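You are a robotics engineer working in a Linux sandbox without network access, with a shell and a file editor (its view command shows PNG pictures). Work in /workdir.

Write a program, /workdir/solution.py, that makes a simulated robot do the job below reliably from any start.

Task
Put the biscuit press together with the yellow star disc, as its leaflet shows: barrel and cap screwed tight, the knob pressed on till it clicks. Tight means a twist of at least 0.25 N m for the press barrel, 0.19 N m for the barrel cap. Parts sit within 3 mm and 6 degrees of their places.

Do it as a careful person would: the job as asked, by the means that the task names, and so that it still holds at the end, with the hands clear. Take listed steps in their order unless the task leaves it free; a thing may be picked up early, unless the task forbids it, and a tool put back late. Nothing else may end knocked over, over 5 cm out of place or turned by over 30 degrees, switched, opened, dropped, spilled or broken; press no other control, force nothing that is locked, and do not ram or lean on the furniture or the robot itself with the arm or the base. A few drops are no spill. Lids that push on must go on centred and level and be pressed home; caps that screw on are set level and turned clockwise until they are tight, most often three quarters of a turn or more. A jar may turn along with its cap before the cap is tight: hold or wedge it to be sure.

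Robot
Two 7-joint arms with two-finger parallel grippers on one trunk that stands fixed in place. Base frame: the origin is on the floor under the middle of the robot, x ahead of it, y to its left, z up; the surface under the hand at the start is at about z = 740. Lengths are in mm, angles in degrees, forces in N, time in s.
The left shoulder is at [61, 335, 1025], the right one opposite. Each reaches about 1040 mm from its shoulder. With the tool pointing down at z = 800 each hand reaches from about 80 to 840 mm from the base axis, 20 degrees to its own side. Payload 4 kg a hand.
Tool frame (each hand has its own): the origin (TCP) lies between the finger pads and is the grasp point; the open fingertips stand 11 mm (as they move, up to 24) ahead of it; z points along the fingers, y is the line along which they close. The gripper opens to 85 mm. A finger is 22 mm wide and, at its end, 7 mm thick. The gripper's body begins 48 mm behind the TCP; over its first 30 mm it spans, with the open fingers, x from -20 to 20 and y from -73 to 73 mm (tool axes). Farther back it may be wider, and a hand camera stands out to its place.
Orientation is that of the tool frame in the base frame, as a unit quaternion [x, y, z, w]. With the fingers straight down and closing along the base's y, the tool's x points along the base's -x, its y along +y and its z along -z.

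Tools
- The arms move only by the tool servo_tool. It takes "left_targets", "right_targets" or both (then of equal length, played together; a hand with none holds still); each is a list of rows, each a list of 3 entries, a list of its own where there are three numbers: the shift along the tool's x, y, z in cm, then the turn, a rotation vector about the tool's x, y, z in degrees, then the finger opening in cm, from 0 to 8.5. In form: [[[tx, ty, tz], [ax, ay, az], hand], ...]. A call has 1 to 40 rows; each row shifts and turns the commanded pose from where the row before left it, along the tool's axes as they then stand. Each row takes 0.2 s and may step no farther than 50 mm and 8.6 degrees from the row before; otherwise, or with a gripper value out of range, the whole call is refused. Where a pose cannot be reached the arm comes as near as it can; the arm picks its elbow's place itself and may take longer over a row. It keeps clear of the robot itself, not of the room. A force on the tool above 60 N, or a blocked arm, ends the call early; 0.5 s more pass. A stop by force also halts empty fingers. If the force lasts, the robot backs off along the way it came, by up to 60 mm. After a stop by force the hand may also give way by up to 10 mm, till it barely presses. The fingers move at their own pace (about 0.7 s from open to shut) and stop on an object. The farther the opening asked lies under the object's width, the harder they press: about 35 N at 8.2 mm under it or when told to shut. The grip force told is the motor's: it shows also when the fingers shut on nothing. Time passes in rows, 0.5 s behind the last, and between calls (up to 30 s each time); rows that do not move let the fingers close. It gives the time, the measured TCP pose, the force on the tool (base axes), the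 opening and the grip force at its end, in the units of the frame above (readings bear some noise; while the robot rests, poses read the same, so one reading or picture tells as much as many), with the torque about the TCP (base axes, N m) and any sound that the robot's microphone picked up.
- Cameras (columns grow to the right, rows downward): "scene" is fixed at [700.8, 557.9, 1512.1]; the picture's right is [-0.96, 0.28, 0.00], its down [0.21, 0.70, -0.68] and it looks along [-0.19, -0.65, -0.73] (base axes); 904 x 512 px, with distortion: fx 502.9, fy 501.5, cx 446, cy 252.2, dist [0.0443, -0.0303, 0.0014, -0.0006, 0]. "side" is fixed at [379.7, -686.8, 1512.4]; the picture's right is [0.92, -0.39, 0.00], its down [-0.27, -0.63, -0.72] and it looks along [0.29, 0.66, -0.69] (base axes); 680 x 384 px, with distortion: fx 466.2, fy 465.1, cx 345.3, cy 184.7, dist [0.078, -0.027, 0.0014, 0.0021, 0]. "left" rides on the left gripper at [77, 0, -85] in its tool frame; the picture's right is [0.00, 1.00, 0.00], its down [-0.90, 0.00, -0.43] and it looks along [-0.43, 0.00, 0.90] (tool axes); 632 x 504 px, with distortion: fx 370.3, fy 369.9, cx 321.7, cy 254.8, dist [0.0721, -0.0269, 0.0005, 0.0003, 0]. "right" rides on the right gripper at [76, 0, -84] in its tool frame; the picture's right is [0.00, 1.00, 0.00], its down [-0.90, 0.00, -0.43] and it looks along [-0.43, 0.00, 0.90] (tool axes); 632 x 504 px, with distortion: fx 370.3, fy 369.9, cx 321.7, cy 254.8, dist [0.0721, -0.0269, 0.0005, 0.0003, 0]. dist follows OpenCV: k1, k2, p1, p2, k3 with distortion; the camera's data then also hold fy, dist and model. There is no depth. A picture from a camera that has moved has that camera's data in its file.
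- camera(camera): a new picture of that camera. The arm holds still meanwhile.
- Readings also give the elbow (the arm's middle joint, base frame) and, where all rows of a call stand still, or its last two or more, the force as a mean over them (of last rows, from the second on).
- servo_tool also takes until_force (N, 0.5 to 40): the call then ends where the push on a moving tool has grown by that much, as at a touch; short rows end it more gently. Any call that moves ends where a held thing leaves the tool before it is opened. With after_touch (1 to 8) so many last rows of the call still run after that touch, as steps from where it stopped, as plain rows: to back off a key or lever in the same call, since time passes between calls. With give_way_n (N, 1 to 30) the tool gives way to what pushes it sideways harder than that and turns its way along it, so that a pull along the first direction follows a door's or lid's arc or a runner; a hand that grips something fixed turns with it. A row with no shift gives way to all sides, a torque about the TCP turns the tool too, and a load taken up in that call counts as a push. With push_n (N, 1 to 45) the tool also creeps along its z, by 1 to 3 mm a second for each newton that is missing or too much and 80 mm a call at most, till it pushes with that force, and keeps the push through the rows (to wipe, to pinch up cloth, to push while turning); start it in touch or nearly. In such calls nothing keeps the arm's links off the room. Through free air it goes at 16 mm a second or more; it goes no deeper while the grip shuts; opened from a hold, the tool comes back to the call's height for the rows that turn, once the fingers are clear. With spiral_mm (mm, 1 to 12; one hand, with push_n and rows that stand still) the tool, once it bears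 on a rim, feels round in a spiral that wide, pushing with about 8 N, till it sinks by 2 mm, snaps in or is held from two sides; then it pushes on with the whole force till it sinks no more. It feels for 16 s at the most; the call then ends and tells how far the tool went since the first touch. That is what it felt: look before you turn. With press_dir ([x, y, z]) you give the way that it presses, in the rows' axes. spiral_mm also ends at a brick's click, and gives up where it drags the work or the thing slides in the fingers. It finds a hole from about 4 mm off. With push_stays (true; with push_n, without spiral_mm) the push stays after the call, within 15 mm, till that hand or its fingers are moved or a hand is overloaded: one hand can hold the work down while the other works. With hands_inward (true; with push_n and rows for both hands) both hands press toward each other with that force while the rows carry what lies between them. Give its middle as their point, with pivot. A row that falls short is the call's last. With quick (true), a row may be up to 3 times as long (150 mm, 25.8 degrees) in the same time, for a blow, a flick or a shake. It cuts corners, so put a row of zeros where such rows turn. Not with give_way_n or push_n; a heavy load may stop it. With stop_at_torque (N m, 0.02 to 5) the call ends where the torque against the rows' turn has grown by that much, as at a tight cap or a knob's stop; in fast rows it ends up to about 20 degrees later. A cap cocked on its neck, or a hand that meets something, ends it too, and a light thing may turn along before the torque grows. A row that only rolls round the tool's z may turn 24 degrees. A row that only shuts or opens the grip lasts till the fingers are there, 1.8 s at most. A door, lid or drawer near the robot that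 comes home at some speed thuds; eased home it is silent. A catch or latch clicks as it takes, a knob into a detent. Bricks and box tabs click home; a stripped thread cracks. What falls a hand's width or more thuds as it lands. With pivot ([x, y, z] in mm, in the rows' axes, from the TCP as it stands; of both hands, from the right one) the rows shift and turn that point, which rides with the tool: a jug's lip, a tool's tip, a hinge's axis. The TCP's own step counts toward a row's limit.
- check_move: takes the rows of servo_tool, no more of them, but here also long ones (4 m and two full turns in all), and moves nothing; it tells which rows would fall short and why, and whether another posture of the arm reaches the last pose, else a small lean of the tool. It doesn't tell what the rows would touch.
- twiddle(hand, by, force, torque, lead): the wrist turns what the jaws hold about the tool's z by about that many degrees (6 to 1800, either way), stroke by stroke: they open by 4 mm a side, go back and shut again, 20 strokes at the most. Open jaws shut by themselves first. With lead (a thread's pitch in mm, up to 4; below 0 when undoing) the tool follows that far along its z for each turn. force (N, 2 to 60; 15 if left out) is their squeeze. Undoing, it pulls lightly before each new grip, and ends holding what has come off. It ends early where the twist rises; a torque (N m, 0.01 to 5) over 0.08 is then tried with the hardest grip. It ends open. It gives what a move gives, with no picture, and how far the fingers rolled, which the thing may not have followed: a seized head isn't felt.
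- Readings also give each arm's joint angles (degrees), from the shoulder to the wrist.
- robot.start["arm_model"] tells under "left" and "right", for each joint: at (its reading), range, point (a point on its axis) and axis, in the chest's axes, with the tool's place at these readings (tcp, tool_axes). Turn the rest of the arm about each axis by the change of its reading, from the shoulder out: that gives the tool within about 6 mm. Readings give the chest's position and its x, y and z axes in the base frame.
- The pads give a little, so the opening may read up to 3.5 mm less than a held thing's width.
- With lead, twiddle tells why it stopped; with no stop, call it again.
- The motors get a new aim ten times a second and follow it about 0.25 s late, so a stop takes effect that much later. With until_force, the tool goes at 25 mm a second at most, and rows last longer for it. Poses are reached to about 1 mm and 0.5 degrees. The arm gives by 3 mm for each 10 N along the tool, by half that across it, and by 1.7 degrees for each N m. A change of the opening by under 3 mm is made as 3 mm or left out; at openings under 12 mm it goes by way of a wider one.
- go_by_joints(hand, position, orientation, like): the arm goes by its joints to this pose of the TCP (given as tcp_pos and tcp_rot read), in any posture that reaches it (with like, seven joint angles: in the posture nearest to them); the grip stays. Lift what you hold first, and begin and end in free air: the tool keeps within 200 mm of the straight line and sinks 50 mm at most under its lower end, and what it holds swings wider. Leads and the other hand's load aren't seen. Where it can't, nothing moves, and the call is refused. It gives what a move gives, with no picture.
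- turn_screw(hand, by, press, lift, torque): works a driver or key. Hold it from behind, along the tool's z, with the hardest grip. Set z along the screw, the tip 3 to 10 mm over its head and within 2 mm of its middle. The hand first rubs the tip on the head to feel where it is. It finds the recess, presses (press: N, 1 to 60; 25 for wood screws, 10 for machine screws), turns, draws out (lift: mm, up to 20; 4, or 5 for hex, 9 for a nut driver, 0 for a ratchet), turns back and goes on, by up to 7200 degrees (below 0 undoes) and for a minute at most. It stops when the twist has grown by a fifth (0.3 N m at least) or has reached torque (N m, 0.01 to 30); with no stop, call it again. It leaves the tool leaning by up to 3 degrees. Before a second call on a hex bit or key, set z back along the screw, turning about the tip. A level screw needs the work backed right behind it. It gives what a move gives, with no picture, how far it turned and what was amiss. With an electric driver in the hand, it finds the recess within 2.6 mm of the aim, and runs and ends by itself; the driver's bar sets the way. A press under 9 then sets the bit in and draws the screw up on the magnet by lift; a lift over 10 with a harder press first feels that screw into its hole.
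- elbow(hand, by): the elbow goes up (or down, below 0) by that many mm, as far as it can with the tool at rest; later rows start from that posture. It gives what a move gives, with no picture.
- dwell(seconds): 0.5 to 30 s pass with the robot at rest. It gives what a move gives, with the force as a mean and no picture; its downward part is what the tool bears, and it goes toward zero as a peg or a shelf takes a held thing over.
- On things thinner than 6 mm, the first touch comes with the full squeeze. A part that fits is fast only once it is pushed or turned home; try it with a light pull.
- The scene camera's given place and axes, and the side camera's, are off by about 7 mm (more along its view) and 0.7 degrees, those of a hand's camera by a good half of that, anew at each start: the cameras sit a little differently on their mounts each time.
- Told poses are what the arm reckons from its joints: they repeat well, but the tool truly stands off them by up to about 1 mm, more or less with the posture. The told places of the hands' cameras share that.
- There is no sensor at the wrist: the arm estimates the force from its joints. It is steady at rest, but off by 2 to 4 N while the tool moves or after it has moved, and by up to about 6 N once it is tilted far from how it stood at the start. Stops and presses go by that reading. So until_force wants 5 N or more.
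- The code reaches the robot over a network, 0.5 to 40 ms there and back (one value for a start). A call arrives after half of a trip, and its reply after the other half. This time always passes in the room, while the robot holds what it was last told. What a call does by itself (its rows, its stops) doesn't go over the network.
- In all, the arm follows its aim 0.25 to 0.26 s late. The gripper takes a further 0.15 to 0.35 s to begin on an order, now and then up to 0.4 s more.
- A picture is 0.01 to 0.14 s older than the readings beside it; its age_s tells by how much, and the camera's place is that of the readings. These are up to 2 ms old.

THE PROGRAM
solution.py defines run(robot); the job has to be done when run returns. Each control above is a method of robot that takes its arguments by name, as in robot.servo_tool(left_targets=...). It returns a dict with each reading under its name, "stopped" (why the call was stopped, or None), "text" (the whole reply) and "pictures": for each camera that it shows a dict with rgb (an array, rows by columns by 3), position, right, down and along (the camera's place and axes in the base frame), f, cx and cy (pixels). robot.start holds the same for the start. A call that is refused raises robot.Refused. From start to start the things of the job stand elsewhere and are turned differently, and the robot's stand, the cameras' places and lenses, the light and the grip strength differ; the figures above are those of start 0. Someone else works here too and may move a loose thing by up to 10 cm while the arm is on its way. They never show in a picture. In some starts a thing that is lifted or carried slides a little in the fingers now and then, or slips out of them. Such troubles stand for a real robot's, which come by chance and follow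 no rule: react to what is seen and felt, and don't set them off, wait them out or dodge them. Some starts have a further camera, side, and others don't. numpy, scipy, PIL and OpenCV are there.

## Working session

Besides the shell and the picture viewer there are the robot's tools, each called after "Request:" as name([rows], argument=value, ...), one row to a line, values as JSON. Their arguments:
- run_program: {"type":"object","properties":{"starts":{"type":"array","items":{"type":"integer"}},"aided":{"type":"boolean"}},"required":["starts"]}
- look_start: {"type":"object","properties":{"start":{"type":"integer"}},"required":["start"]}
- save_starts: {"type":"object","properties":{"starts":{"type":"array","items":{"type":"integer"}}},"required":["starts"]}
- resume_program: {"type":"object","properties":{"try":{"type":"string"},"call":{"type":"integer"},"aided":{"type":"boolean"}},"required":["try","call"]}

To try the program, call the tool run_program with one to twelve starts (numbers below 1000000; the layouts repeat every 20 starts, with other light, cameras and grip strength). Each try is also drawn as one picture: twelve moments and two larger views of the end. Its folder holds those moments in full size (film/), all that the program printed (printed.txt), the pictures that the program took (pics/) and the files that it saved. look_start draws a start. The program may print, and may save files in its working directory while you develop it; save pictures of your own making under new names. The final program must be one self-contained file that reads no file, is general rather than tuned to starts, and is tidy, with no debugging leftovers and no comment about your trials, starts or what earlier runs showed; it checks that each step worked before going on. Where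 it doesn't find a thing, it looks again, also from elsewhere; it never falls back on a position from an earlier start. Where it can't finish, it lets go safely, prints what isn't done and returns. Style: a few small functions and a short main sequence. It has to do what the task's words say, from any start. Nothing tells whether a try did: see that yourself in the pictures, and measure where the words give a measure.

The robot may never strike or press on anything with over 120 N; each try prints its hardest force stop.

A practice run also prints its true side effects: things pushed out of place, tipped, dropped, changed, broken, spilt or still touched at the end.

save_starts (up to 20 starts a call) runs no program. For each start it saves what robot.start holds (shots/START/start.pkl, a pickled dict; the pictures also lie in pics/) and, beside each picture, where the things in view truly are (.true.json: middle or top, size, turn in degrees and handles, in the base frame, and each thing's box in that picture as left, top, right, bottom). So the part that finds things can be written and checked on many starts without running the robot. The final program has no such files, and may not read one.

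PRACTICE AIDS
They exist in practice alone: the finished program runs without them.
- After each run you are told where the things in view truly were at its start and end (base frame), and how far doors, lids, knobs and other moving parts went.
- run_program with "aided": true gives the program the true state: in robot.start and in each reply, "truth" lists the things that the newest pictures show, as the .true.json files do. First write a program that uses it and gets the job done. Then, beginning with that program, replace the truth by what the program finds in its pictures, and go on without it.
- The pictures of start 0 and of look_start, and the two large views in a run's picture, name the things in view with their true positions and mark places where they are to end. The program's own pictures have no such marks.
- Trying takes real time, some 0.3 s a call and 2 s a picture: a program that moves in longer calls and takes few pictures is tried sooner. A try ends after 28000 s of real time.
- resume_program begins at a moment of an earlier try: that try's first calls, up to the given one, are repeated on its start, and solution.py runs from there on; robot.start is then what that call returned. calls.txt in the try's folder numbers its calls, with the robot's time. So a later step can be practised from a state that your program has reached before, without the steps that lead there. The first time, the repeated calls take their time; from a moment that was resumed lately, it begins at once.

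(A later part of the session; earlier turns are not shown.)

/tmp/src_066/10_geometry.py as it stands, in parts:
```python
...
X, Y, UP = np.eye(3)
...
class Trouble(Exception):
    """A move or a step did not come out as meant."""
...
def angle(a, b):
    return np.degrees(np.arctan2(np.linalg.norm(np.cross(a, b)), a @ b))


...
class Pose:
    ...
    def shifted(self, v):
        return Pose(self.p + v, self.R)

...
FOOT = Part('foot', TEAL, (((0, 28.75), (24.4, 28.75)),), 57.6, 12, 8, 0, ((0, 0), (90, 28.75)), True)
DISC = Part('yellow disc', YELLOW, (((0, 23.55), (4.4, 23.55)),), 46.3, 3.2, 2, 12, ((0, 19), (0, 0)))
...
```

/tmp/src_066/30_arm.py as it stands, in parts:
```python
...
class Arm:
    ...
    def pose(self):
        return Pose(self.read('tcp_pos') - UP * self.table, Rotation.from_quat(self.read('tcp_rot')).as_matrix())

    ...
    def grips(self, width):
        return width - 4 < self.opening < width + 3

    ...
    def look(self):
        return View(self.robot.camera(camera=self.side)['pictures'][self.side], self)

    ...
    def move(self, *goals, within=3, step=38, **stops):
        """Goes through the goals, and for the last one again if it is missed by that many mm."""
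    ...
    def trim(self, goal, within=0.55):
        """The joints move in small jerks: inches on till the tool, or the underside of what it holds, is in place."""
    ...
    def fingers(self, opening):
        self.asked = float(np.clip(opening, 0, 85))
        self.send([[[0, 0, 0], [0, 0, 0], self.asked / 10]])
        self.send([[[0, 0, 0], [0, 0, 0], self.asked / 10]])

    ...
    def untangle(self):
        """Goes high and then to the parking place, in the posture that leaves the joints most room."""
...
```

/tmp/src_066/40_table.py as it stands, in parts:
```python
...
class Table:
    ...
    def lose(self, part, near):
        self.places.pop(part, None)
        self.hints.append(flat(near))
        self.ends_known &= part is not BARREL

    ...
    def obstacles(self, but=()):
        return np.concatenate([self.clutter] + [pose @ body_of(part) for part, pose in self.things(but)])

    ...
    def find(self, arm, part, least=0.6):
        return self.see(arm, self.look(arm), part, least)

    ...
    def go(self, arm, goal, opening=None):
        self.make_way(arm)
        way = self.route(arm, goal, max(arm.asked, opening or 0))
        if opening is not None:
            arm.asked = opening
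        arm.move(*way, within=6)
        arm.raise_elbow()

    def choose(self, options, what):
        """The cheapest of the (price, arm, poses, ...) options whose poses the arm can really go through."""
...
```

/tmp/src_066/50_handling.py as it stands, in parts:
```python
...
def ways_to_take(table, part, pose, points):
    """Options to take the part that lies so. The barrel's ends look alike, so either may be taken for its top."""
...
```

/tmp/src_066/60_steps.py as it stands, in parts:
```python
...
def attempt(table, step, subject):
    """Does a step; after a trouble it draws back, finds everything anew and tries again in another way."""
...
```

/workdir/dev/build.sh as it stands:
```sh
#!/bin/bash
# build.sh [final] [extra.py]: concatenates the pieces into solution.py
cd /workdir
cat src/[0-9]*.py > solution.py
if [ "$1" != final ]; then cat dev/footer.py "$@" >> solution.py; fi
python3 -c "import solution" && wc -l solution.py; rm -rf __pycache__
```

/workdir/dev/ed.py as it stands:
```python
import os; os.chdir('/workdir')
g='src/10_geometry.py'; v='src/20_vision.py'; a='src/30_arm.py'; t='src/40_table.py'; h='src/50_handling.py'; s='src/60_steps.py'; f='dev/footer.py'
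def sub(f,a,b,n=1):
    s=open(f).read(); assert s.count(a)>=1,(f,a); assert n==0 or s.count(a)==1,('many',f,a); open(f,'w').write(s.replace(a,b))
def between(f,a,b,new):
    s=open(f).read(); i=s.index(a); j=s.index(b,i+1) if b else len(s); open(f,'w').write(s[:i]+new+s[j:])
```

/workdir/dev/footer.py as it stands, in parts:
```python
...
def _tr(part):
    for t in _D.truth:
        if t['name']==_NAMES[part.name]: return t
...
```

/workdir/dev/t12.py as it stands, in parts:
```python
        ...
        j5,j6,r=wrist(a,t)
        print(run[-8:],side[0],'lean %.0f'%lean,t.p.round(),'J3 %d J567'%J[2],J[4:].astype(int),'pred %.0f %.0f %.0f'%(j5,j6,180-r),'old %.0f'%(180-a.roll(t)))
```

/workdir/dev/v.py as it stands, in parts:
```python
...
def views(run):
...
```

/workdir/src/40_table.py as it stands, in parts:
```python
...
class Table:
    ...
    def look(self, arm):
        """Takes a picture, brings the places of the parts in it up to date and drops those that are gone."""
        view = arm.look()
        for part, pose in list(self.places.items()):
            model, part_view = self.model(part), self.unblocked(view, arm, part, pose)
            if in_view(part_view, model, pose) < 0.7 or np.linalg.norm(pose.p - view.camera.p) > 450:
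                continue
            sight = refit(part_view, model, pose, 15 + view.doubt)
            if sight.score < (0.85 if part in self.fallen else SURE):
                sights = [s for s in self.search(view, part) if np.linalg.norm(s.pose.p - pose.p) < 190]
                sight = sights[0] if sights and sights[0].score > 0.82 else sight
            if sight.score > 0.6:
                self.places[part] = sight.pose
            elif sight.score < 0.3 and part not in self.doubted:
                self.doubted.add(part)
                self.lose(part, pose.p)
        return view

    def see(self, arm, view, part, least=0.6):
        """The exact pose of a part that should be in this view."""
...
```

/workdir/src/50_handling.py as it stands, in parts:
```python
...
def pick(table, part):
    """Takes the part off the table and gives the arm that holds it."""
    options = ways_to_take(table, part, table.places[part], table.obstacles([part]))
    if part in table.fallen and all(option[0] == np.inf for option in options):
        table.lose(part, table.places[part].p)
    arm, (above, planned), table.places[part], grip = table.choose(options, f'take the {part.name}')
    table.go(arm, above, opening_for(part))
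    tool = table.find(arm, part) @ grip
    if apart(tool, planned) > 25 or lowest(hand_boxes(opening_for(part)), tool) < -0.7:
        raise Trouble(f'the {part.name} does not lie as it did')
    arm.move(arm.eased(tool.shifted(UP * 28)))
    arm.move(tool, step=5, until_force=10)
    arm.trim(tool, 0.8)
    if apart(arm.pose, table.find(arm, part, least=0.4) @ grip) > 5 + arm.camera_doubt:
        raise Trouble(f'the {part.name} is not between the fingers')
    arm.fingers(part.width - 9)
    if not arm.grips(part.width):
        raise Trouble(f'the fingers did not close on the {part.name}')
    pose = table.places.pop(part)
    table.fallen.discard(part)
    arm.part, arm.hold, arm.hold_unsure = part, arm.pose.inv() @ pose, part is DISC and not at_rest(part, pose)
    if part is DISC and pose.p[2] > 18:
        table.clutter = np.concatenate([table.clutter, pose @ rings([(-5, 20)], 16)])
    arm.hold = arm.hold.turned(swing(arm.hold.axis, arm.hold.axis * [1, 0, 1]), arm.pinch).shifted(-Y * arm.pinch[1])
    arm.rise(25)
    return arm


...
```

Request:
run_program(starts=[430,431,432,433,434,435,436,437,438,439,440,444], aided=true)

```text
start 430: the program ran to its end; ended at 770 s after 425 calls; force stops 0; side effects: none; picture: runs/067_start430/film.png
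truly, at the start (base frame, mm): biscuit press foot middle [622.0, -110.0, 752.0], turned -165.0 degrees; yellow star disc middle [657.0, -386.0, 761.0], turned 101.0 degrees; press plunger middle [754.0, -38.0, 813.0], turned -16.0 degrees; press barrel middle [583.0, -243.0, 763.0], turned -18.0 degrees; barrel cap middle [611.0, 68.0, 750.0], turned -96.0 degrees; plunger knob middle [699.0, -167.0, 754.0], turned -148.0 degrees; pink flower disc middle [580.0, -401.0, 761.0], turned 101.0 degrees; pressing block middle [580.0, 235.0, 752.0], turned 90.0 degrees; disc rest middle [657.0, -386.0, 749.0], turned -169.0 degrees; pressing block middle [670.0, 235.0, 752.0], turned 90.0 degrees; green clover disc middle [733.0, -371.0, 761.0], turned 101.0 degrees; strainer plate middle [590.0, 340.0, 748.0], turned 90.0 degrees; thrust collar middle [755.0, 235.0, 744.0], turned 90.0 degrees
truly, at the end (base frame, mm): biscuit press foot middle [459.0, 2.0, 752.0], turned 141.0 degrees; yellow star disc middle [459.0, 3.0, 754.0], turned 150.0 degrees; press plunger middle [459.0, 2.0, 830.0], turned 73.0 degrees; press barrel middle [459.0, 2.0, 814.0], turned 116.0 degrees; barrel cap middle [459.0, 2.0, 872.0], turned -92.0 degrees; plunger knob middle [459.0, 2.0, 909.0], turned -122.0 degrees; pink flower disc middle [580.0, -401.0, 761.0], turned 101.0 degrees; strainer plate middle [590.0, 340.0, 748.0], turned 90.0 degrees; disc rest middle [657.0, -386.0, 749.0], turned -169.0 degrees; pressing block middle [580.0, 235.0, 752.0], turned 90.0 degrees; green clover disc middle [733.0, -371.0, 761.0], turned 101.0 degrees; pressing block middle [670.0, 235.0, 752.0], turned 90.0 degrees
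truly, parts that move: brown carton back top flap turns from 90 (shut) to 0 (open) degrees: 0 at the start, 0 to 0 on the way, 0 at the end
Trouble: the barrel does not meet the thread, so its other end goes down.
The press is put together.
t=770 calls=425 views=54 cpu=64

start 431: the program ran to its end; ended at 647 s after 364 calls; force stops 0; side effects: none; picture: runs/067_start431/film.png
truly, at the start (base frame, mm): biscuit press foot middle [642.0, -32.0, 752.0], turned -14.0 degrees; yellow star disc middle [522.0, -308.0, 761.0], turned 66.0 degrees; press plunger middle [723.0, 11.0, 813.0], turned 103.0 degrees; press barrel middle [440.0, -138.0, 763.0], turned -31.0 degrees; barrel cap middle [644.0, 69.0, 750.0], turned -82.0 degrees; plunger knob middle [700.0, -237.0, 754.0], turned 106.0 degrees; pressing block middle [530.0, 285.0, 752.0], turned 90.0 degrees; pink flower disc middle [450.0, -277.0, 761.0], turned 66.0 degrees; pressing block middle [620.0, 285.0, 752.0], turned 90.0 degrees; disc rest middle [522.0, -308.0, 749.0], turned 156.0 degrees; strainer plate middle [540.0, 390.0, 748.0], turned 90.0 degrees; green clover disc middle [593.0, -339.0, 761.0], turned 66.0 degrees; thrust collar middle [705.0, 285.0, 744.0], turned 90.0 degrees; pressing plate middle [660.0, 390.0, 753.0], turned 90.0 degrees
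truly, at the end (base frame, mm): biscuit press foot middle [502.0, 3.0, 752.0], turned -28.0 degrees; yellow star disc middle [502.0, 3.0, 754.0], turned 156.0 degrees; press plunger middle [502.0, 3.0, 830.0], turned 47.0 degrees; press barrel middle [502.0, 3.0, 814.0], turned 126.0 degrees; barrel cap middle [502.0, 3.0, 872.0], turned -97.0 degrees; plunger knob middle [502.0, 3.0, 909.0], turned -5.0 degrees; strainer plate middle [540.0, 390.0, 748.0], turned 90.0 degrees; pink flower disc middle [450.0, -277.0, 761.0], turned 66.0 degrees; disc rest middle [521.0, -308.0, 749.0], turned 156.0 degrees; green clover disc middle [590.0, -325.0, 760.0], turned 70.0 degrees; pressing block middle [530.0, 285.0, 752.0], turned 90.0 degrees; pressing plate middle [660.0, 390.0, 753.0], turned 90.0 degrees; pressing block middle [620.0, 285.0, 752.0], turned 90.0 degrees; thrust collar middle [705.0, 285.0, 744.0], turned 90.0 degrees
truly, parts that move: brown carton back top flap turns from 90 (shut) to 0 (open) degrees: 0 at the start, 0 to 0 on the way, 0 at the end
Trouble: the knob slipped out of the fingers.
Trouble: the knob does not lie as it did.
The press is put together.
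t=647 calls=364 views=53 cpu=36

start 432: the program ran to its end; ended at 744 s after 377 calls; force stops 0; side effects: none; picture: runs/067_start432/film.png
truly, at the start (base frame, mm): biscuit press foot middle [505.0, -210.0, 752.0], turned -88.0 degrees; yellow star disc middle [625.0, -125.0, 761.0], turned 90.0 degrees; press plunger middle [580.0, 195.0, 813.0], turned -123.0 degrees; press barrel middle [700.0, 245.0, 763.0], turned 168.0 degrees; barrel cap middle [702.0, 72.0, 750.0], turned 155.0 degrees; plunger knob middle [558.0, 93.0, 754.0], turned -96.0 degrees; pink flower disc middle [547.0, -125.0, 761.0], turned 90.0 degrees; disc rest middle [625.0, -125.0, 749.0], turned -180.0 degrees; green clover disc middle [703.0, -125.0, 761.0], turned 90.0 degrees; pressing block middle [530.0, 485.0, 752.0], turned 90.0 degrees; strainer plate middle [540.0, 590.0, 748.0], turned 90.0 degrees; biscuit press leaflet middle [872.0, -194.0, 873.0], turned -86.0 degrees; pressing block middle [620.0, 485.0, 752.0], turned 90.0 degrees
truly, at the end (base frame, mm): biscuit press foot middle [402.0, 12.0, 752.0], turned -51.0 degrees; yellow star disc middle [402.0, 12.0, 754.0], turned 128.0 degrees; press plunger middle [402.0, 12.0, 830.0], turned -153.0 degrees; press barrel middle [402.0, 12.0, 814.0], turned -88.0 degrees; barrel cap middle [402.0, 12.0, 872.0], turned 58.0 degrees; plunger knob middle [402.0, 12.0, 909.0], turned -110.0 degrees; pressing block middle [530.0, 485.0, 752.0], turned 90.0 degrees; strainer plate middle [540.0, 590.0, 748.0], turned 90.0 degrees; pressing block middle [620.0, 485.0, 752.0], turned 90.0 degrees; pressing plate middle [660.0, 590.0, 753.0], turned 90.0 degrees; thrust collar middle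 [705.0, 485.0, 744.0], turned 90.0 degrees
truly, parts that move: brown carton back top flap turns from 90 (shut) to 0 (open) degrees: 0 at the start, 0 to 0 on the way, 0 at the end; brown carton left top flap turns from 90 (shut) to 0 (open) degrees: 0 at the start, 0 to 0 on the way, 0 at the end
Trouble: the foot slipped out of the fingers.
Trouble: the barrel slipped out of the fingers.
The press is put together.
t=744 calls=377 views=57 cpu=106

start 433: the program ran to its end; ended at 674 s after 378 calls; force stops 0; side effects: none; picture: runs/067_start433/film.png
truly, at the start (base frame, mm): biscuit press foot middle [547.0, -154.0, 752.0], turned -142.0 degrees; yellow star disc middle [531.0, -261.0, 761.0], turned 102.0 degrees; press plunger middle [628.0, 115.0, 813.0], turned -107.0 degrees; press barrel middle [625.0, 218.0, 763.0], turned -23.0 degrees; barrel cap middle [377.0, -114.0, 750.0], turned -88.0 degrees; plunger knob middle [692.0, -45.0, 754.0], turned -115.0 degrees; pink flower disc middle [455.0, -277.0, 761.0], turned 102.0 degrees; pressing block middle [530.0, 385.0, 752.0], turned 90.0 degrees; disc rest middle [531.0, -261.0, 749.0], turned -168.0 degrees; green clover disc middle [607.0, -245.0, 761.0], turned 102.0 degrees; pressing block middle [620.0, 385.0, 752.0], turned 90.0 degrees; strainer plate middle [540.0, 490.0, 748.0], turned 90.0 degrees; pressing plate middle [660.0, 490.0, 753.0], turned 90.0 degrees; carton leaflet middle [886.0, 180.0, 873.0], turned 90.0 degrees
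truly, at the end (base frame, mm): biscuit press foot middle [476.0, -1.0, 752.0], turned -137.0 degrees; yellow star disc middle [475.0, 0.0, 754.0], turned 142.0 degrees; press plunger middle [476.0, 0.0, 830.0], turned -132.0 degrees; press barrel middle [476.0, -1.0, 814.0], turned 93.0 degrees; barrel cap middle [476.0, -1.0, 872.0], turned -63.0 degrees; plunger knob middle [476.0, 0.0, 909.0], turned -124.0 degrees; strainer plate middle [540.0, 490.0, 748.0], turned 90.0 degrees; pressing block middle [530.0, 385.0, 752.0], turned 90.0 degrees; pink flower disc middle [455.0, -277.0, 761.0], turned 102.0 degrees; pressing block middle [620.0, 385.0, 752.0], turned 90.0 degrees; pressing plate middle [660.0, 490.0, 753.0], turned 90.0 degrees; disc rest middle [531.0, -261.0, 749.0], turned -168.0 degrees; green clover disc middle [607.0, -245.0, 761.0], turned 102.0 degrees
truly, parts that move: brown carton front top flap turns from 90 (shut) to 0 (open) degrees: 0 at the start, 0 to 0 on the way, 0 at the end; brown carton left top flap turns from 90 (shut) to 0 (open) degrees: 0 at the start, 0 to 0 on the way, 0 at the end
Trouble: the barrel does not meet the thread, so its other end goes down.
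The press is put together.
t=674 calls=378 views=52 cpu=40

start 434: the program ran to its end; ended at 651 s after 340 calls; force stops 0; side effects: none; picture: runs/067_start434/film.png
truly, at the start (base frame, mm): biscuit press foot middle [672.0, 91.0, 752.0], turned -158.0 degrees; yellow star disc middle [620.0, -234.0, 761.0], turned 96.0 degrees; press plunger middle [572.0, 49.0, 813.0], turned 110.0 degrees; press barrel middle [353.0, 21.0, 763.0], turned -169.0 degrees; barrel cap middle [686.0, -122.0, 750.0], turned -62.0 degrees; plunger knob middle [468.0, 126.0, 754.0], turned 40.0 degrees; pink flower disc middle [543.0, -241.0, 761.0], turned 96.0 degrees; disc rest middle [620.0, -234.0, 749.0], turned -174.0 degrees; green clover disc middle [698.0, -226.0, 761.0], turned 96.0 degrees; pressing block middle [530.0, 385.0, 752.0], turned 90.0 degrees; pressing block middle [620.0, 385.0, 752.0], turned 90.0 degrees; biscuit press leaflet middle [859.0, -271.0, 873.0], turned -94.0 degrees; strainer plate middle [540.0, 490.0, 748.0], turned 90.0 degrees; thrust collar middle [705.0, 385.0, 744.0], turned 90.0 degrees; pressing plate middle [660.0, 490.0, 753.0], turned 90.0 degrees
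truly, at the end (base frame, mm): biscuit press foot middle [498.0, -24.0, 752.0], turned 153.0 degrees; yellow star disc middle [498.0, -24.0, 754.0], turned 111.0 degrees; press plunger middle [498.0, -23.0, 830.0], turned 108.0 degrees; press barrel middle [498.0, -24.0, 814.0], turned 121.0 degrees; barrel cap middle [498.0, -24.0, 872.0], turned -94.0 degrees; plunger knob middle [498.0, -23.0, 909.0], turned 21.0 degrees; strainer plate middle [540.0, 490.0, 748.0], turned 90.0 degrees; pressing block middle [530.0, 385.0, 752.0], turned 90.0 degrees; pressing block middle [620.0, 385.0, 752.0], turned 90.0 degrees; pressing plate middle [660.0, 490.0, 753.0], turned 90.0 degrees; pink flower disc middle [543.0, -241.0, 761.0], turned 96.0 degrees; disc rest middle [620.0, -234.0, 749.0], turned -174.0 degrees
The press is put together.
t=651 calls=340 views=50 cpu=58

start 435: the program ran to its end; ended at 671 s after 353 calls; force stops 0; side effects: none; picture: runs/067_start435/film.png
truly, at the start (base frame, mm): biscuit press foot middle [635.0, 23.0, 752.0], turned 68.0 degrees; yellow star disc middle [614.0, -368.0, 761.0], turned 66.0 degrees; press plunger middle [764.0, -122.0, 813.0], turned -178.0 degrees; press barrel middle [620.0, -151.0, 763.0], turned -37.0 degrees; barrel cap middle [507.0, -159.0, 750.0], turned 81.0 degrees; plunger knob middle [523.0, 51.0, 754.0], turned 121.0 degrees; pressing block middle [580.0, 285.0, 752.0], turned 90.0 degrees; pressing block middle [670.0, 285.0, 752.0], turned 90.0 degrees; strainer plate middle [590.0, 390.0, 748.0], turned 90.0 degrees; pink flower disc middle [543.0, -336.0, 761.0], turned 66.0 degrees; thrust collar middle [755.0, 285.0, 744.0], turned 90.0 degrees;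 pressing plate middle [710.0, 390.0, 753.0], turned 90.0 degrees; disc rest middle [614.0, -368.0, 749.0], turned 156.0 degrees
truly, at the end (base frame, mm): biscuit press foot middle [401.0, 0.0, 752.0], turned 107.0 degrees; yellow star disc middle [401.0, 1.0, 754.0], turned 120.0 degrees; press plunger middle [402.0, 0.0, 830.0], turned 131.0 degrees; press barrel middle [401.0, 0.0, 814.0], turned 135.0 degrees; barrel cap middle [401.0, 0.0, 872.0], turned 83.0 degrees; plunger knob middle [402.0, 0.0, 909.0], turned 116.0 degrees; pink flower disc middle [543.0, -336.0, 761.0], turned 66.0 degrees; strainer plate middle [590.0, 390.0, 748.0], turned 90.0 degrees; disc rest middle [614.0, -368.0, 749.0], turned 156.0 degrees; pressing block middle [580.0, 285.0, 752.0], turned 90.0 degrees; green clover disc middle [686.0, -399.0, 761.0], turned 66.0 degrees; pressing plate middle [710.0, 390.0, 753.0], turned 90.0 degrees; pressing block middle [670.0, 285.0, 752.0], turned 90.0 degrees
The press is put together.
t=671 calls=353 views=47 cpu=54

start 436: the program ran to its end; ended at 676 s after 357 calls; force stops 0; side effects: none; picture: runs/067_start436/film.png
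truly, at the start (base frame, mm): biscuit press foot middle [736.0, 152.0, 752.0], turned -119.0 degrees; yellow star disc middle [619.0, -260.0, 761.0], turned 87.0 degrees; press plunger middle [629.0, -71.0, 813.0], turned 162.0 degrees; press barrel middle [741.0, -81.0, 763.0], turned -8.0 degrees; barrel cap middle [612.0, 107.0, 750.0], turned 41.0 degrees; plunger knob middle [814.0, -162.0, 754.0], turned -20.0 degrees; pink flower disc middle [541.0, -255.0, 761.0], turned 87.0 degrees; disc rest middle [619.0, -260.0, 749.0], turned 177.0 degrees; green clover disc middle [697.0, -264.0, 761.0], turned 87.0 degrees; pressing block middle [630.0, 385.0, 752.0], turned 90.0 degrees; strainer plate middle [640.0, 490.0, 748.0], turned 90.0 degrees; pressing block middle [720.0, 385.0, 752.0], turned 90.0 degrees
truly, at the end (base frame, mm): biscuit press foot middle [460.0, 2.0, 752.0], turned -31.0 degrees; yellow star disc middle [461.0, 2.0, 754.0], turned 157.0 degrees; press plunger middle [461.0, 1.0, 830.0], turned 176.0 degrees; press barrel middle [460.0, 2.0, 814.0], turned 115.0 degrees; barrel cap middle [460.0, 2.0, 872.0], turned 75.0 degrees; plunger knob middle [461.0, 1.0, 909.0], turned 55.0 degrees; strainer plate middle [640.0, 490.0, 748.0], turned 90.0 degrees; pressing block middle [630.0, 385.0, 752.0], turned 90.0 degrees; pink flower disc middle [541.0, -255.0, 761.0], turned 87.0 degrees; disc rest middle [619.0, -260.0, 749.0], turned 177.0 degrees; pressing block middle [720.0, 385.0, 752.0], turned 90.0 degrees; pressing plate middle [760.0, 490.0, 753.0], turned 90.0 degrees; green clover disc middle [697.0, -264.0, 761.0], turned 87.0 degrees
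truly, parts that move: brown carton left top flap turns from 90 (shut) to 0 (open) degrees: 0 at the start, 0 to 0 on the way, 0 at the end
The press is put together.
t=676 calls=357 views=48 cpu=56

start 437: the program ran to its end; ended at 796 s after 485 calls; force stops 0; side effects: none; picture: runs/067_start437/film.png
truly, at the start (base frame, mm): biscuit press foot middle [715.0, -80.0, 752.0], turned -99.0 degrees; yellow star disc middle [551.0, -277.0, 761.0], turned 59.0 degrees; press plunger middle [620.0, -69.0, 813.0], turned 171.0 degrees; press barrel middle [496.0, -96.0, 763.0], turned -19.0 degrees; barrel cap middle [544.0, 38.0, 750.0], turned -70.0 degrees; plunger knob middle [542.0, 117.0, 754.0], turned -43.0 degrees; pink flower disc middle [485.0, -237.0, 761.0], turned 59.0 degrees; disc rest middle [551.0, -277.0, 749.0], turned 149.0 degrees; pressing block middle [530.0, 385.0, 752.0], turned 90.0 degrees; green clover disc middle [618.0, -318.0, 761.0], turned 59.0 degrees; pressing block middle [620.0, 385.0, 752.0], turned 90.0 degrees; thrust collar middle [705.0, 385.0, 744.0], turned 90.0 degrees; strainer plate middle [540.0, 490.0, 748.0], turned 90.0 degrees; pressing plate middle [660.0, 490.0, 753.0], turned 90.0 degrees
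truly, at the end (base frame, mm): biscuit press foot middle [401.0, 19.0, 752.0], turned 39.0 degrees; yellow star disc middle [576.0, -242.0, 748.0], turned 62.0 degrees; press plunger middle [620.0, -69.0, 813.0], turned 171.0 degrees; press barrel middle [496.0, -96.0, 763.0], turned -19.0 degrees; barrel cap middle [544.0, 38.0, 750.0], turned -70.0 degrees; plunger knob middle [542.0, 117.0, 754.0], turned -43.0 degrees; strainer plate middle [540.0, 490.0, 748.0], turned 90.0 degrees; pressing block middle [530.0, 385.0, 752.0], turned 90.0 degrees; pressing block middle [620.0, 385.0, 752.0], turned 90.0 degrees; pressing plate middle [660.0, 490.0, 753.0], turned 90.0 degrees; green clover disc middle [618.0, -318.0, 761.0], turned 59.0 degrees; disc rest middle [551.0, -277.0, 749.0], turned 149.0 degrees; pink flower disc middle [485.0, -237.0, 761.0], turned 59.0 degrees; thrust collar middle [705.0, 385.0, 744.0], turned 90.0 degrees
truly, parts that move: brown carton front top flap turns from 90 (shut) to 0 (open) degrees: 0 at the start, 0 to 0 on the way, 0 at the end
Trouble: the fingers did not close on the yellow disc.
Trouble: the yellow disc is no longer where it was.
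Trouble: the yellow disc is not seen where it was.
Trouble: the yellow disc is not seen where it was.
Trouble: the yellow disc is not seen where it was.
Trouble: the yellow disc is not seen where it was.
Trouble: the yellow disc is not seen where it was.
Trouble: the yellow disc is not seen where it was.
Trouble: the yellow disc is not seen where it was.
Trouble: the yellow disc is not seen where it was.
Trouble: the yellow disc is not seen where it was.
Trouble: the yellow disc is not seen where it was.
Trouble: the yellow disc is not seen where it was.
Trouble: the yellow disc is not seen where it was.
Trouble: the yellow disc is not seen where it was.
Not done: yellow disc, barrel, plunger, cap, knob.
t=796 calls=485 views=119 cpu=85

start 438: the program ran to its end; ended at 1227 s after 706 calls; force stops 0; side effects: none; picture: runs/067_start438/film.png
truly, at the start (base frame, mm): biscuit press foot middle [638.0, -70.0, 752.0], turned -174.0 degrees; yellow star disc middle [589.0, -243.0, 761.0], turned 83.0 degrees; press plunger middle [460.0, 161.0, 813.0], turned 159.0 degrees; press barrel middle [525.0, -57.0, 763.0], turned -86.0 degrees; barrel cap middle [711.0, 222.0, 750.0], turned -59.0 degrees; plunger knob middle [514.0, 66.0, 754.0], turned -58.0 degrees; pink flower disc middle [511.0, -234.0, 761.0], turned 83.0 degrees; disc rest middle [589.0, -243.0, 749.0], turned 173.0 degrees; green clover disc middle [666.0, -253.0, 761.0], turned 83.0 degrees; pressing block middle [530.0, 385.0, 752.0], turned 90.0 degrees; pressing block middle [620.0, 385.0, 752.0], turned 90.0 degrees; biscuit press leaflet middle [892.0, -260.0, 873.0], turned -90.0 degrees
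truly, at the end (base frame, mm): biscuit press foot middle [402.0, 3.0, 752.0], turned 64.0 degrees; yellow star disc middle [402.0, 3.0, 754.0], turned -105.0 degrees; press plunger middle [402.0, 3.0, 830.0], turned 142.0 degrees; press barrel middle [402.0, 3.0, 814.0], turned 130.0 degrees; barrel cap middle [402.0, 3.0, 872.0], turned 25.0 degrees; plunger knob middle [402.0, 3.0, 909.0], turned -71.0 degrees; strainer plate middle [540.0, 490.0, 748.0], turned 90.0 degrees; pressing block middle [530.0, 385.0, 752.0], turned 90.0 degrees; pressing block middle [620.0, 385.0, 752.0], turned 90.0 degrees; pink flower disc middle [514.0, -231.0, 761.0], turned 83.0 degrees; thrust collar middle [705.0, 385.0, 744.0], turned 90.0 degrees; disc rest middle [591.0, -240.0, 749.0], turned 173.0 degrees; green clover disc middle [668.0, -251.0, 761.0], turned 83.0 degrees
Trouble: the fingers did not close on the yellow disc.
Trouble: the yellow disc is no longer where it was.
Trouble: the yellow disc is not seen where it was.
Trouble: the yellow disc is not seen where it was.
Trouble: the yellow disc is not seen where it was.
Trouble: the yellow disc is not seen where it was.
Trouble: the yellow disc is not seen where it was.
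Trouble: the yellow disc is not seen where it was.
Trouble: the yellow disc is not seen where it was.
Trouble: the yellow disc is not seen where it was.
Trouble: the yellow disc is nowhere to be seen.
Trouble: the disc had fallen onto the foot.
Trouble: the foot does not lie as it did.
Trouble: the yellow disc does not lie as it did.
The press is put together.
t=1226 calls=706 views=129 cpu=82

start 439: the program ran to its end; ended at 613 s after 334 calls; force stops 0; side effects: none; picture: runs/067_start439/film.png
truly, at the start (base frame, mm): biscuit press foot middle [582.0, -16.0, 752.0], turned -180.0 degrees; yellow star disc middle [581.0, -219.0, 761.0], turned 122.0 degrees; press plunger middle [552.0, -100.0, 813.0], turned -84.0 degrees; press barrel middle [638.0, 259.0, 763.0], turned 161.0 degrees; barrel cap middle [434.0, -52.0, 750.0], turned 84.0 degrees; plunger knob middle [589.0, 84.0, 754.0], turned -12.0 degrees; pink flower disc middle [515.0, -261.0, 761.0], turned 122.0 degrees; disc rest middle [581.0, -219.0, 749.0], turned -148.0 degrees; green clover disc middle [647.0, -178.0, 761.0], turned 122.0 degrees; pressing block middle [530.0, 435.0, 752.0], turned 90.0 degrees; pressing block middle [620.0, 435.0, 752.0], turned 90.0 degrees; thrust collar middle [705.0, 435.0, 744.0], turned 90.0 degrees; biscuit press leaflet middle [869.0, -229.0, 873.0], turned -92.0 degrees; carton leaflet middle [886.0, 230.0, 873.0], turned 90.0 degrees; strainer plate middle [540.0, 540.0, 748.0], turned 90.0 degrees; pressing plate middle [660.0, 540.0, 753.0], turned 90.0 degrees
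truly, at the end (base frame, mm): biscuit press foot middle [435.0, 99.0, 752.0], turned -168.0 degrees; yellow star disc middle [436.0, 99.0, 754.0], turned 155.0 degrees; press plunger middle [436.0, 99.0, 830.0], turned -73.0 degrees; press barrel middle [435.0, 99.0, 814.0], turned 137.0 degrees; barrel cap middle [435.0, 99.0, 872.0], turned 90.0 degrees; plunger knob middle [436.0, 99.0, 909.0], turned -4.0 degrees; pressing block middle [530.0, 435.0, 752.0], turned 90.0 degrees; strainer plate middle [540.0, 540.0, 748.0], turned 90.0 degrees; pressing block middle [620.0, 435.0, 752.0], turned 90.0 degrees; pressing plate middle [660.0, 540.0, 753.0], turned 90.0 degrees; pink flower disc middle [515.0, -261.0, 761.0], turned 122.0 degrees; thrust collar middle [705.0, 435.0, 744.0], turned 90.0 degrees; disc rest middle [581.0, -219.0, 749.0], turned -148.0 degrees
The press is put together.
t=613 calls=334 views=45 cpu=34

start 440: the program ran to its end; ended at 697 s after 424 calls; force stops 0; side effects: none; picture: runs/067_start440/film.png
truly, at the start (base frame, mm): biscuit press foot middle [582.0, -317.0, 752.0], turned -86.0 degrees; yellow star disc middle [625.0, -225.0, 761.0], turned 90.0 degrees; press plunger middle [691.0, 64.0, 813.0], turned -171.0 degrees; press barrel middle [503.0, -102.0, 763.0], turned 157.0 degrees; barrel cap middle [651.0, 244.0, 750.0], turned 109.0 degrees; plunger knob middle [511.0, 40.0, 754.0], turned 77.0 degrees; pink flower disc middle [547.0, -225.0, 761.0], turned 90.0 degrees; disc rest middle [625.0, -225.0, 749.0], turned -180.0 degrees; green clover disc middle [703.0, -225.0, 761.0], turned 90.0 degrees; biscuit press leaflet middle [845.0, -260.0, 873.0], turned -89.0 degrees
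truly, at the end (base frame, mm): biscuit press foot middle [406.0, -11.0, 752.0], turned 107.0 degrees; yellow star disc middle [406.0, -11.0, 754.0], turned -163.0 degrees; press plunger middle [406.0, -11.0, 830.0], turned 119.0 degrees; press barrel middle [406.0, -11.0, 814.0], turned 117.0 degrees; barrel cap middle [406.0, -11.0, 872.0], turned 76.0 degrees; plunger knob middle [406.0, -11.0, 909.0], turned 14.0 degrees; strainer plate middle [540.0, 490.0, 748.0], turned 90.0 degrees; pressing block middle [530.0, 385.0, 752.0], turned 90.0 degrees; pressing block middle [620.0, 385.0, 752.0], turned 90.0 degrees; pressing plate middle [660.0, 490.0, 753.0], turned 90.0 degrees; pink flower disc middle [547.0, -225.0, 761.0], turned 90.0 degrees; thrust collar middle [705.0, 385.0, 744.0], turned 90.0 degrees; disc rest middle [625.0, -225.0, 749.0], turned -180.0 degrees
truly, parts that move: brown carton back top flap turns from 90 (shut) to 0 (open) degrees: 0 at the start, 0 to 0 on the way, 0 at the end
Trouble: the foot does not lie as it did.
Trouble: the foot does not lie as it did.
Trouble: the barrel does not meet the thread, so its other end goes down.
Trouble: there is no way to bring the barrel to the press.
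Trouble: there is no way to bring the barrel to the press.
The press is put together.
t=697 calls=424 views=54 cpu=43

start 444: the program ran to its end; ended at 786 s after 452 calls; force stops 0; side effects: none; picture: runs/067_start444/film.png
truly, at the start (base frame, mm): biscuit press foot middle [548.0, 57.0, 752.0], turned -12.0 degrees; yellow star disc middle [724.0, -247.0, 761.0], turned 89.0 degrees; press plunger middle [583.0, -164.0, 813.0], turned -11.0 degrees; press barrel middle [794.0, -111.0, 763.0], turned 96.0 degrees; barrel cap middle [697.0, -60.0, 750.0], turned -38.0 degrees; plunger knob middle [771.0, 234.0, 754.0], turned 5.0 degrees; pink flower disc middle [646.0, -246.0, 761.0], turned 89.0 degrees; disc rest middle [724.0, -247.0, 749.0], turned 179.0 degrees; pressing block middle [580.0, 385.0, 752.0], turned 90.0 degrees; green clover disc middle [802.0, -248.0, 761.0], turned 89.0 degrees; pressing block middle [670.0, 385.0, 752.0], turned 90.0 degrees
truly, at the end (base frame, mm): biscuit press foot middle [396.0, -44.0, 752.0], turned -3.0 degrees; yellow star disc middle [397.0, -46.0, 754.0], turned -68.0 degrees; press plunger middle [396.0, -45.0, 830.0], turned 1.0 degrees; press barrel middle [396.0, -44.0, 814.0], turned 35.0 degrees; barrel cap middle [396.0, -44.0, 872.0], turned 48.0 degrees; plunger knob middle [396.0, -45.0, 909.0], turned 91.0 degrees; strainer plate middle [590.0, 490.0, 748.0], turned 90.0 degrees; pressing block middle [580.0, 385.0, 752.0], turned 90.0 degrees; pressing block middle [670.0, 385.0, 752.0], turned 90.0 degrees; pressing plate middle [710.0, 490.0, 753.0], turned 90.0 degrees; pink flower disc middle [646.0, -246.0, 761.0], turned 89.0 degrees; thrust collar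 middle [755.0, 385.0, 744.0], turned 90.0 degrees
Trouble: the foot does not lie as it did.
Trouble: the yellow disc slipped out of the fingers.
Trouble: the disc had fallen onto the foot.
Trouble: the barrel slipped out of the fingers.
The press is put together.
t=786 calls=452 views=68 cpu=45
```

```bash
cd /workdir; c(){ sed -e 's/ J \[.*ez [0-9]*//' -e 's/  */ /g' -e 's/ lies on the row.*//' -e 's/; the commanded.*//' | cut -c1-$1; }; for r in 437 438; do echo == $r; grep -B12 -A16 -m1 'did not close' runs/067_start$r/log.txt | grep -v 'check\|choose' | c 190; grep '= survey' runs/067_start$r/log.txt | sed -n '2,5p' | grep -o 'yellow disc [^;]*' ; done
```

```text
== 437
 165.9 c97 > insert yellow disc
 165.9 c97 > pick yellow disc
 169.0 c99 . R servo 9 [ 549.8 -276.5 95.7] yaw 150 lean 8.0 w 62.8 F [0.8, -0.1, -1.8] 
 169.0 c100 view 26 right
 169.0 c100 = see yellow disc [ 549.4 -277.1 19. ] score 0.94 share 1.00 err [-1.6 -0.1 0.2] true [551.0, -277.0, 761.0] tilt 0 yaw 59.0
 170.1 c101 . R servo 2 [ 552.1 -278.3 68.6] yaw 150 lean 8.1 w 62.8 F [0.4, 0.4, 0.9] 
 172.0 c102 . R servo 7 {'until_force': 10} [ 551.7 -278.3 41.7] yaw 150 lean 8.1 w 62.8 F [0.5, -0.6, 0.2] 
 172.0 c103 view 27 right
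 172.0 c103 = see yellow disc [ 549.3 -276.9 19. ] score 0.97 share 1.00 err [-1.7 0.1 0.2] true [551.0, -277.0, 761.0] tilt 0 yaw 59.0
 173.9 c104 . R servo 1 [ 551.4 -277.6 42.4] yaw 150 lean 8.0 w 37.4 F [2.3, 1.3, -0.2] stopped in row 1 (right hand): the held thing left the tool
 174.7 c105 . R servo 1 [ 551.4 -277.7 42.4] yaw 150 lean 8.0 w 37.4 F [2.5, 0.9, -1.2] 
 174.7 c105 TROUBLE in pick the fingers did not close on the yellow disc
 174.7 c105 > withdraw 
 175.8 c106 . R servo 1 [ 551.4 -277.7 42.4] yaw 150 lean 8.0 w 51.5 F [2.3, 0.7, -1.7] 
 176.6 c107 . R servo 1 [ 551.4 -277.7 42.4] yaw 150 lean 8.0 w 51.5 F [2.3, 0.7, -1.8] 
 178.1 c108 . R servo 5 [ 559.2 -283. 106.5] yaw 150 lean 7.9 w 51.5 F [1.1, 1.7, -0.6] 
 178.1 c108 > fit_part yellow disc
 178.1 c108 > place_foot 
 178.1 c108 > insert yellow disc
 178.1 c108 > pick yellow disc
 181.2 c110 . R servo 10 [ 549. -276.7 95.8] yaw -150 lean 0.1 w 62.8 F [-0.5, -0.7, -0.9] 
 181.2 c111 view 28 right
 181.2 c111 = lose LOST yellow disc [ 549.3 -276.9 19. ]
 181.2 c111 TROUBLE in see the yellow disc is no longer where it was
 181.2 c111 > withdraw 
 182.7 c112 . R servo 1 [ 549.7 -277. 96.1] yaw -150 lean 0.1 w 76.8 F [0.3, -0.8, -0.6] 
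 183.4 c113 . R servo 1 [ 549.7 -277. 96.1] yaw -150 lean 0.1 w 76.8 F [0.3, -0.7, -0.6] 
yellow disc [ 575.3 -242.2   19. ] ax [0. 0. 1.] clutter 458
yellow disc [ 575.8 -240.9   19. ] ax [0. 0. 1.] clutter 458
yellow disc [ 575.9 -240.7   19. ] ax [0. 0. 1.] clutter 458
yellow disc [ 576.  -240.9   19. ] ax [0. 0. 1.] clutter 458
== 438
 119.2 c63 > pick yellow disc
 123.1 c64 . R servo 14 [ 439.6 -500.1 274.4] yaw -120 lean 0.2 w 84.8 F [1.0, 0.7, -0.3] 
 128.9 c66 . L servo 22 [ 582.8 -238.4 96. ] yaw -10 lean 16.3 w 62.8 F [-2.6, -2.4, -1.8] 
 128.9 c67 view 17 left
 128.9 c67 = see yellow disc [ 589.9 -243.1 19. ] score 0.90 share 1.00 err [ 0.9 -0.1 0.2] true [589.0, -243.0, 761.0] tilt 0 yaw 83.0
 130.1 c68 . L servo 2 [ 583.7 -242.4 68.5] yaw -10 lean 15.8 w 62.8 F [-1.6, -1.1, -1.4] 
 132.3 c69 . L servo 7 {'until_force': 10} [ 585.2 -242.2 40.3] yaw -10 lean 16.0 w 62.8 F [-1.4, -0.5, 0.3] 
 132.3 c70 view 18 left
 132.3 c70 = see yellow disc [ 590.1 -243.2 19. ] score 0.95 share 1.00 err [ 1.1 -0.2 0.2] true [589.0, -243.0, 761.0] tilt 0 yaw 83.0
 134.9 c71 . L servo 1 [ 585.1 -242.9 40.5] yaw -10 lean 15.9 w 37.2 F [-1.9, 0.2, 0.9] 
 135.7 c72 . L servo 1 [ 585.1 -242.9 40.4] yaw -10 lean 15.9 w 37.6 F [-2.0, -0.1, 0.8] 
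 135.7 c72 TROUBLE in pick the fingers did not close on the yellow disc
 135.7 c72 > withdraw 
 136.9 c73 . L servo 1 [ 585. -242.8 40.2] yaw -10 lean 15.7 w 51.6 F [-1.8, 0.4, -0.2] 
 137.7 c74 . L servo 1 [ 585.1 -242.8 40.4] yaw -10 lean 15.9 w 51.6 F [-1.8, 0.4, -0.2] 
 139.2 c75 . L servo 5 [ 566.9 -239.8 103.2] yaw -10 lean 16.1 w 51.6 F [-0.3, -0.2, 0.0] 
 139.2 c75 > fit_part yellow disc
 139.2 c75 > place_foot 
 139.2 c75 > insert yellow disc
 139.2 c75 > pick yellow disc
 145.3 c77 . L servo 26 [ 585.3 -241.9 95.7] yaw 170 lean 16.0 w 62.4 F [-2.7, -1.3, -2.2] 
 145.3 c78 view 19 left
 145.3 c78 = lose LOST yellow disc [ 590.1 -243.2 19. ]
 145.3 c78 TROUBLE in see the yellow disc is no longer where it was
 145.3 c78 > withdraw 
 146.8 c79 . L servo 1 [ 585.2 -241.8 95.3] yaw 170 lean 15.9 w 76.5 F [-3.4, -0.9, -2.5] 
 147.5 c80 . L servo 1 [ 585.2 -241.8 95.3] yaw 170 lean 15.9 w 76.5 F [-3.5, -0.8, -2.5] 
yellow disc [ 576.3 -282.6   19. ] ax [0. 0. 1.] clutter 446
yellow disc [ 578.  -281.3   19. ] ax [0. 0. 1.] clutter 446
yellow disc [ 578.3 -281.2   19. ] ax [0. 0. 1.] clutter 446
yellow disc [ 578.1 -281.1   19. ] ax [0. 0. 1.] clutter 446
```

```bash
cd /workdir; python3 - <<'E'
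import pickle,cv2,numpy as np
ims=[]
for r,ns in (('437',(27,28,31,32)),('438',(18,19,22,23))):
    V=pickle.load(open(f'runs/067_start{r}/views.pkl','rb'))
    for n in ns:
        i=cv2.imdecode(np.frombuffer(V[n]['png'],np.uint8),1)[...,::-1].copy()
        print(r,n,[(t['centre'],t['tilt']) for t in V[n]['truth'] if t['name'].startswith('yellow')])
        i=cv2.resize(i[100:480,130:510],(300,300)); cv2.putText(i,f'{r} {n}',(5,20),0,0.6,(0,0,255),2); ims.append(i)
cv2.imwrite('dev/m1.png',np.vstack([np.hstack(ims[k:k+4]) for k in range(0,len(ims),4)]))
E
grep -l 'did not close on the yellow' runs/0[3-6]*/printed.txt | tr '\n' ' '; grep -l 'did not close on the [^y]' runs/0[3-6]*/printed.txt | tr '\n' ' '
```

```text
437 27 [([551.0, -277.0, 761.0], 0)]
437 28 [([576.0, -242.0, 748.0], 15)]
437 31 [([576.0, -242.0, 748.0], 15)]
437 32 [([576.0, -242.0, 748.0], 15)]
438 18 [([589.0, -243.0, 761.0], 0)]
438 19 [([576.0, -278.0, 749.0], 17)]
438 22 [([576.0, -278.0, 749.0], 17)]
438 23 [([576.0, -278.0, 749.0], 17)]
runs/036_start132/printed.txt runs/044_start138/printed.txt runs/045_start135/printed.txt runs/049_start164/printed.txt runs/049_start166/printed.txt runs/049_start167/printed.txt runs/049_start169/printed.txt runs/054_start163/printed.txt runs/056_start163/printed.txt runs/061_start404/printed.txt runs/062_start423/printed.txt runs/067_start437/printed.txt runs/067_start438/printed.txt 
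```

View /workdir/dev/m1.png

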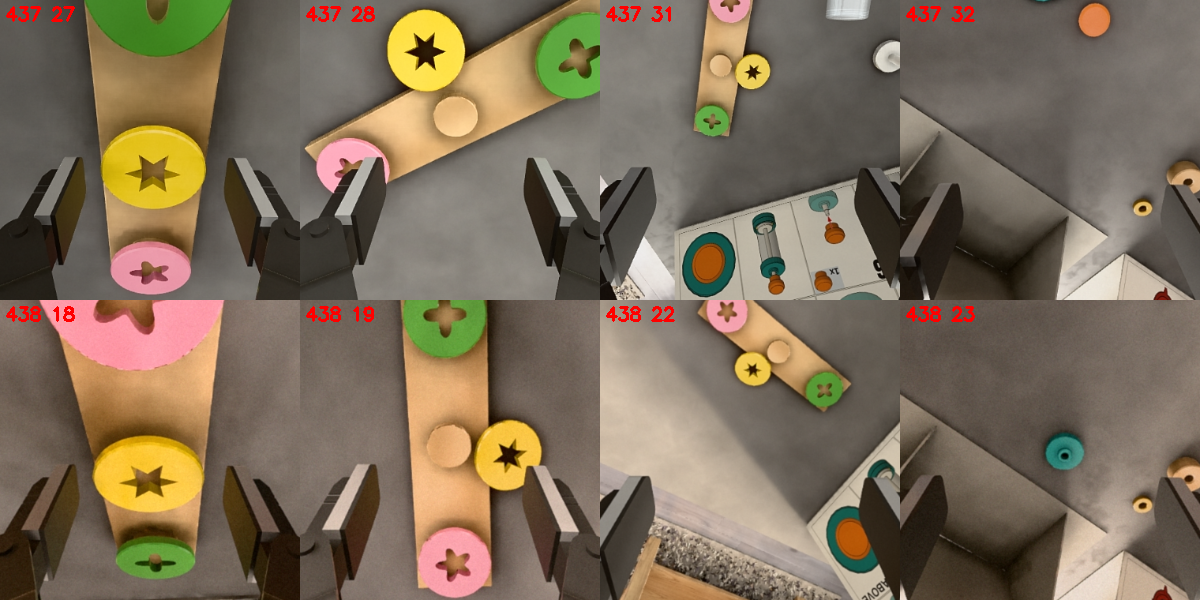

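```bash
cd /workdir/dev; python3 - <<'E'
from ed import *
sub(h,'''    if not arm.grips(part.width):
        raise Trouble(f'the fingers did not close on the {part.name}')
''','''    if not arm.grips(part.width):
        table.fallen.add(part)
        raise Trouble(f'the fingers did not close on the {part.name}')
''')
sub(t,'''            self.lose(part, pose.p)
            raise Trouble(f'the {part.name} is not seen where it was')
''','''            self.lose(part, pose.p)
            self.fallen |= {part} - {FOOT}
            raise Trouble(f'the {part.name} is not seen where it was')
''')
E
cat > exp_grip.py <<'E'
def _run(robot):
    table=Table(robot)
    for arm in table.arms: arm.untangle()
    for step, arm in itertools.product((feel_table, calibrate), table.arms): attempt(table, step, arm)
    options = ways_to_take(table, DISC, table.places[DISC], table.obstacles([DISC]))
    arm, (above, planned), table.places[DISC], grip = table.choose(options, 'take')
    table.go(arm, above, 62); out=[]
    for over in (3.4,3.4,3.4,2.7,2.7,2.7,2,2,2,1.3,1.3,1.3,0.6,0.6,0.6,0,0,0):
        try: pose=table.find(arm, DISC)
        except Trouble: out.append('gone'); break
        tool=(pose@grip); tool=tool.shifted(tool.axis*(over-2)+tool.R[:,1]*(len(out)%3-1)*1.5)
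        arm.move(tool.shifted(UP*10)); arm.move(tool,step=5,until_force=10); arm.trim(tool,0.8)
        dz=arm.pose.p[2]-tool.p[2]
        arm.fingers(DISC.width-9); w=arm.opening
        arm.look(); t=_tr(DISC)
        out.append('%.1f:w%.1f,t%s'%(over-dz,w,t and t['tilt']))
        arm.fingers(62)
        if w<43: break
        arm.move(above)
    print(arm.side,'lean %.0f'%angle(tool.axis,-UP),' '.join(out))
E
cd ..; dev/build.sh dev/exp_grip.py
```

```text
1600 solution.py
```

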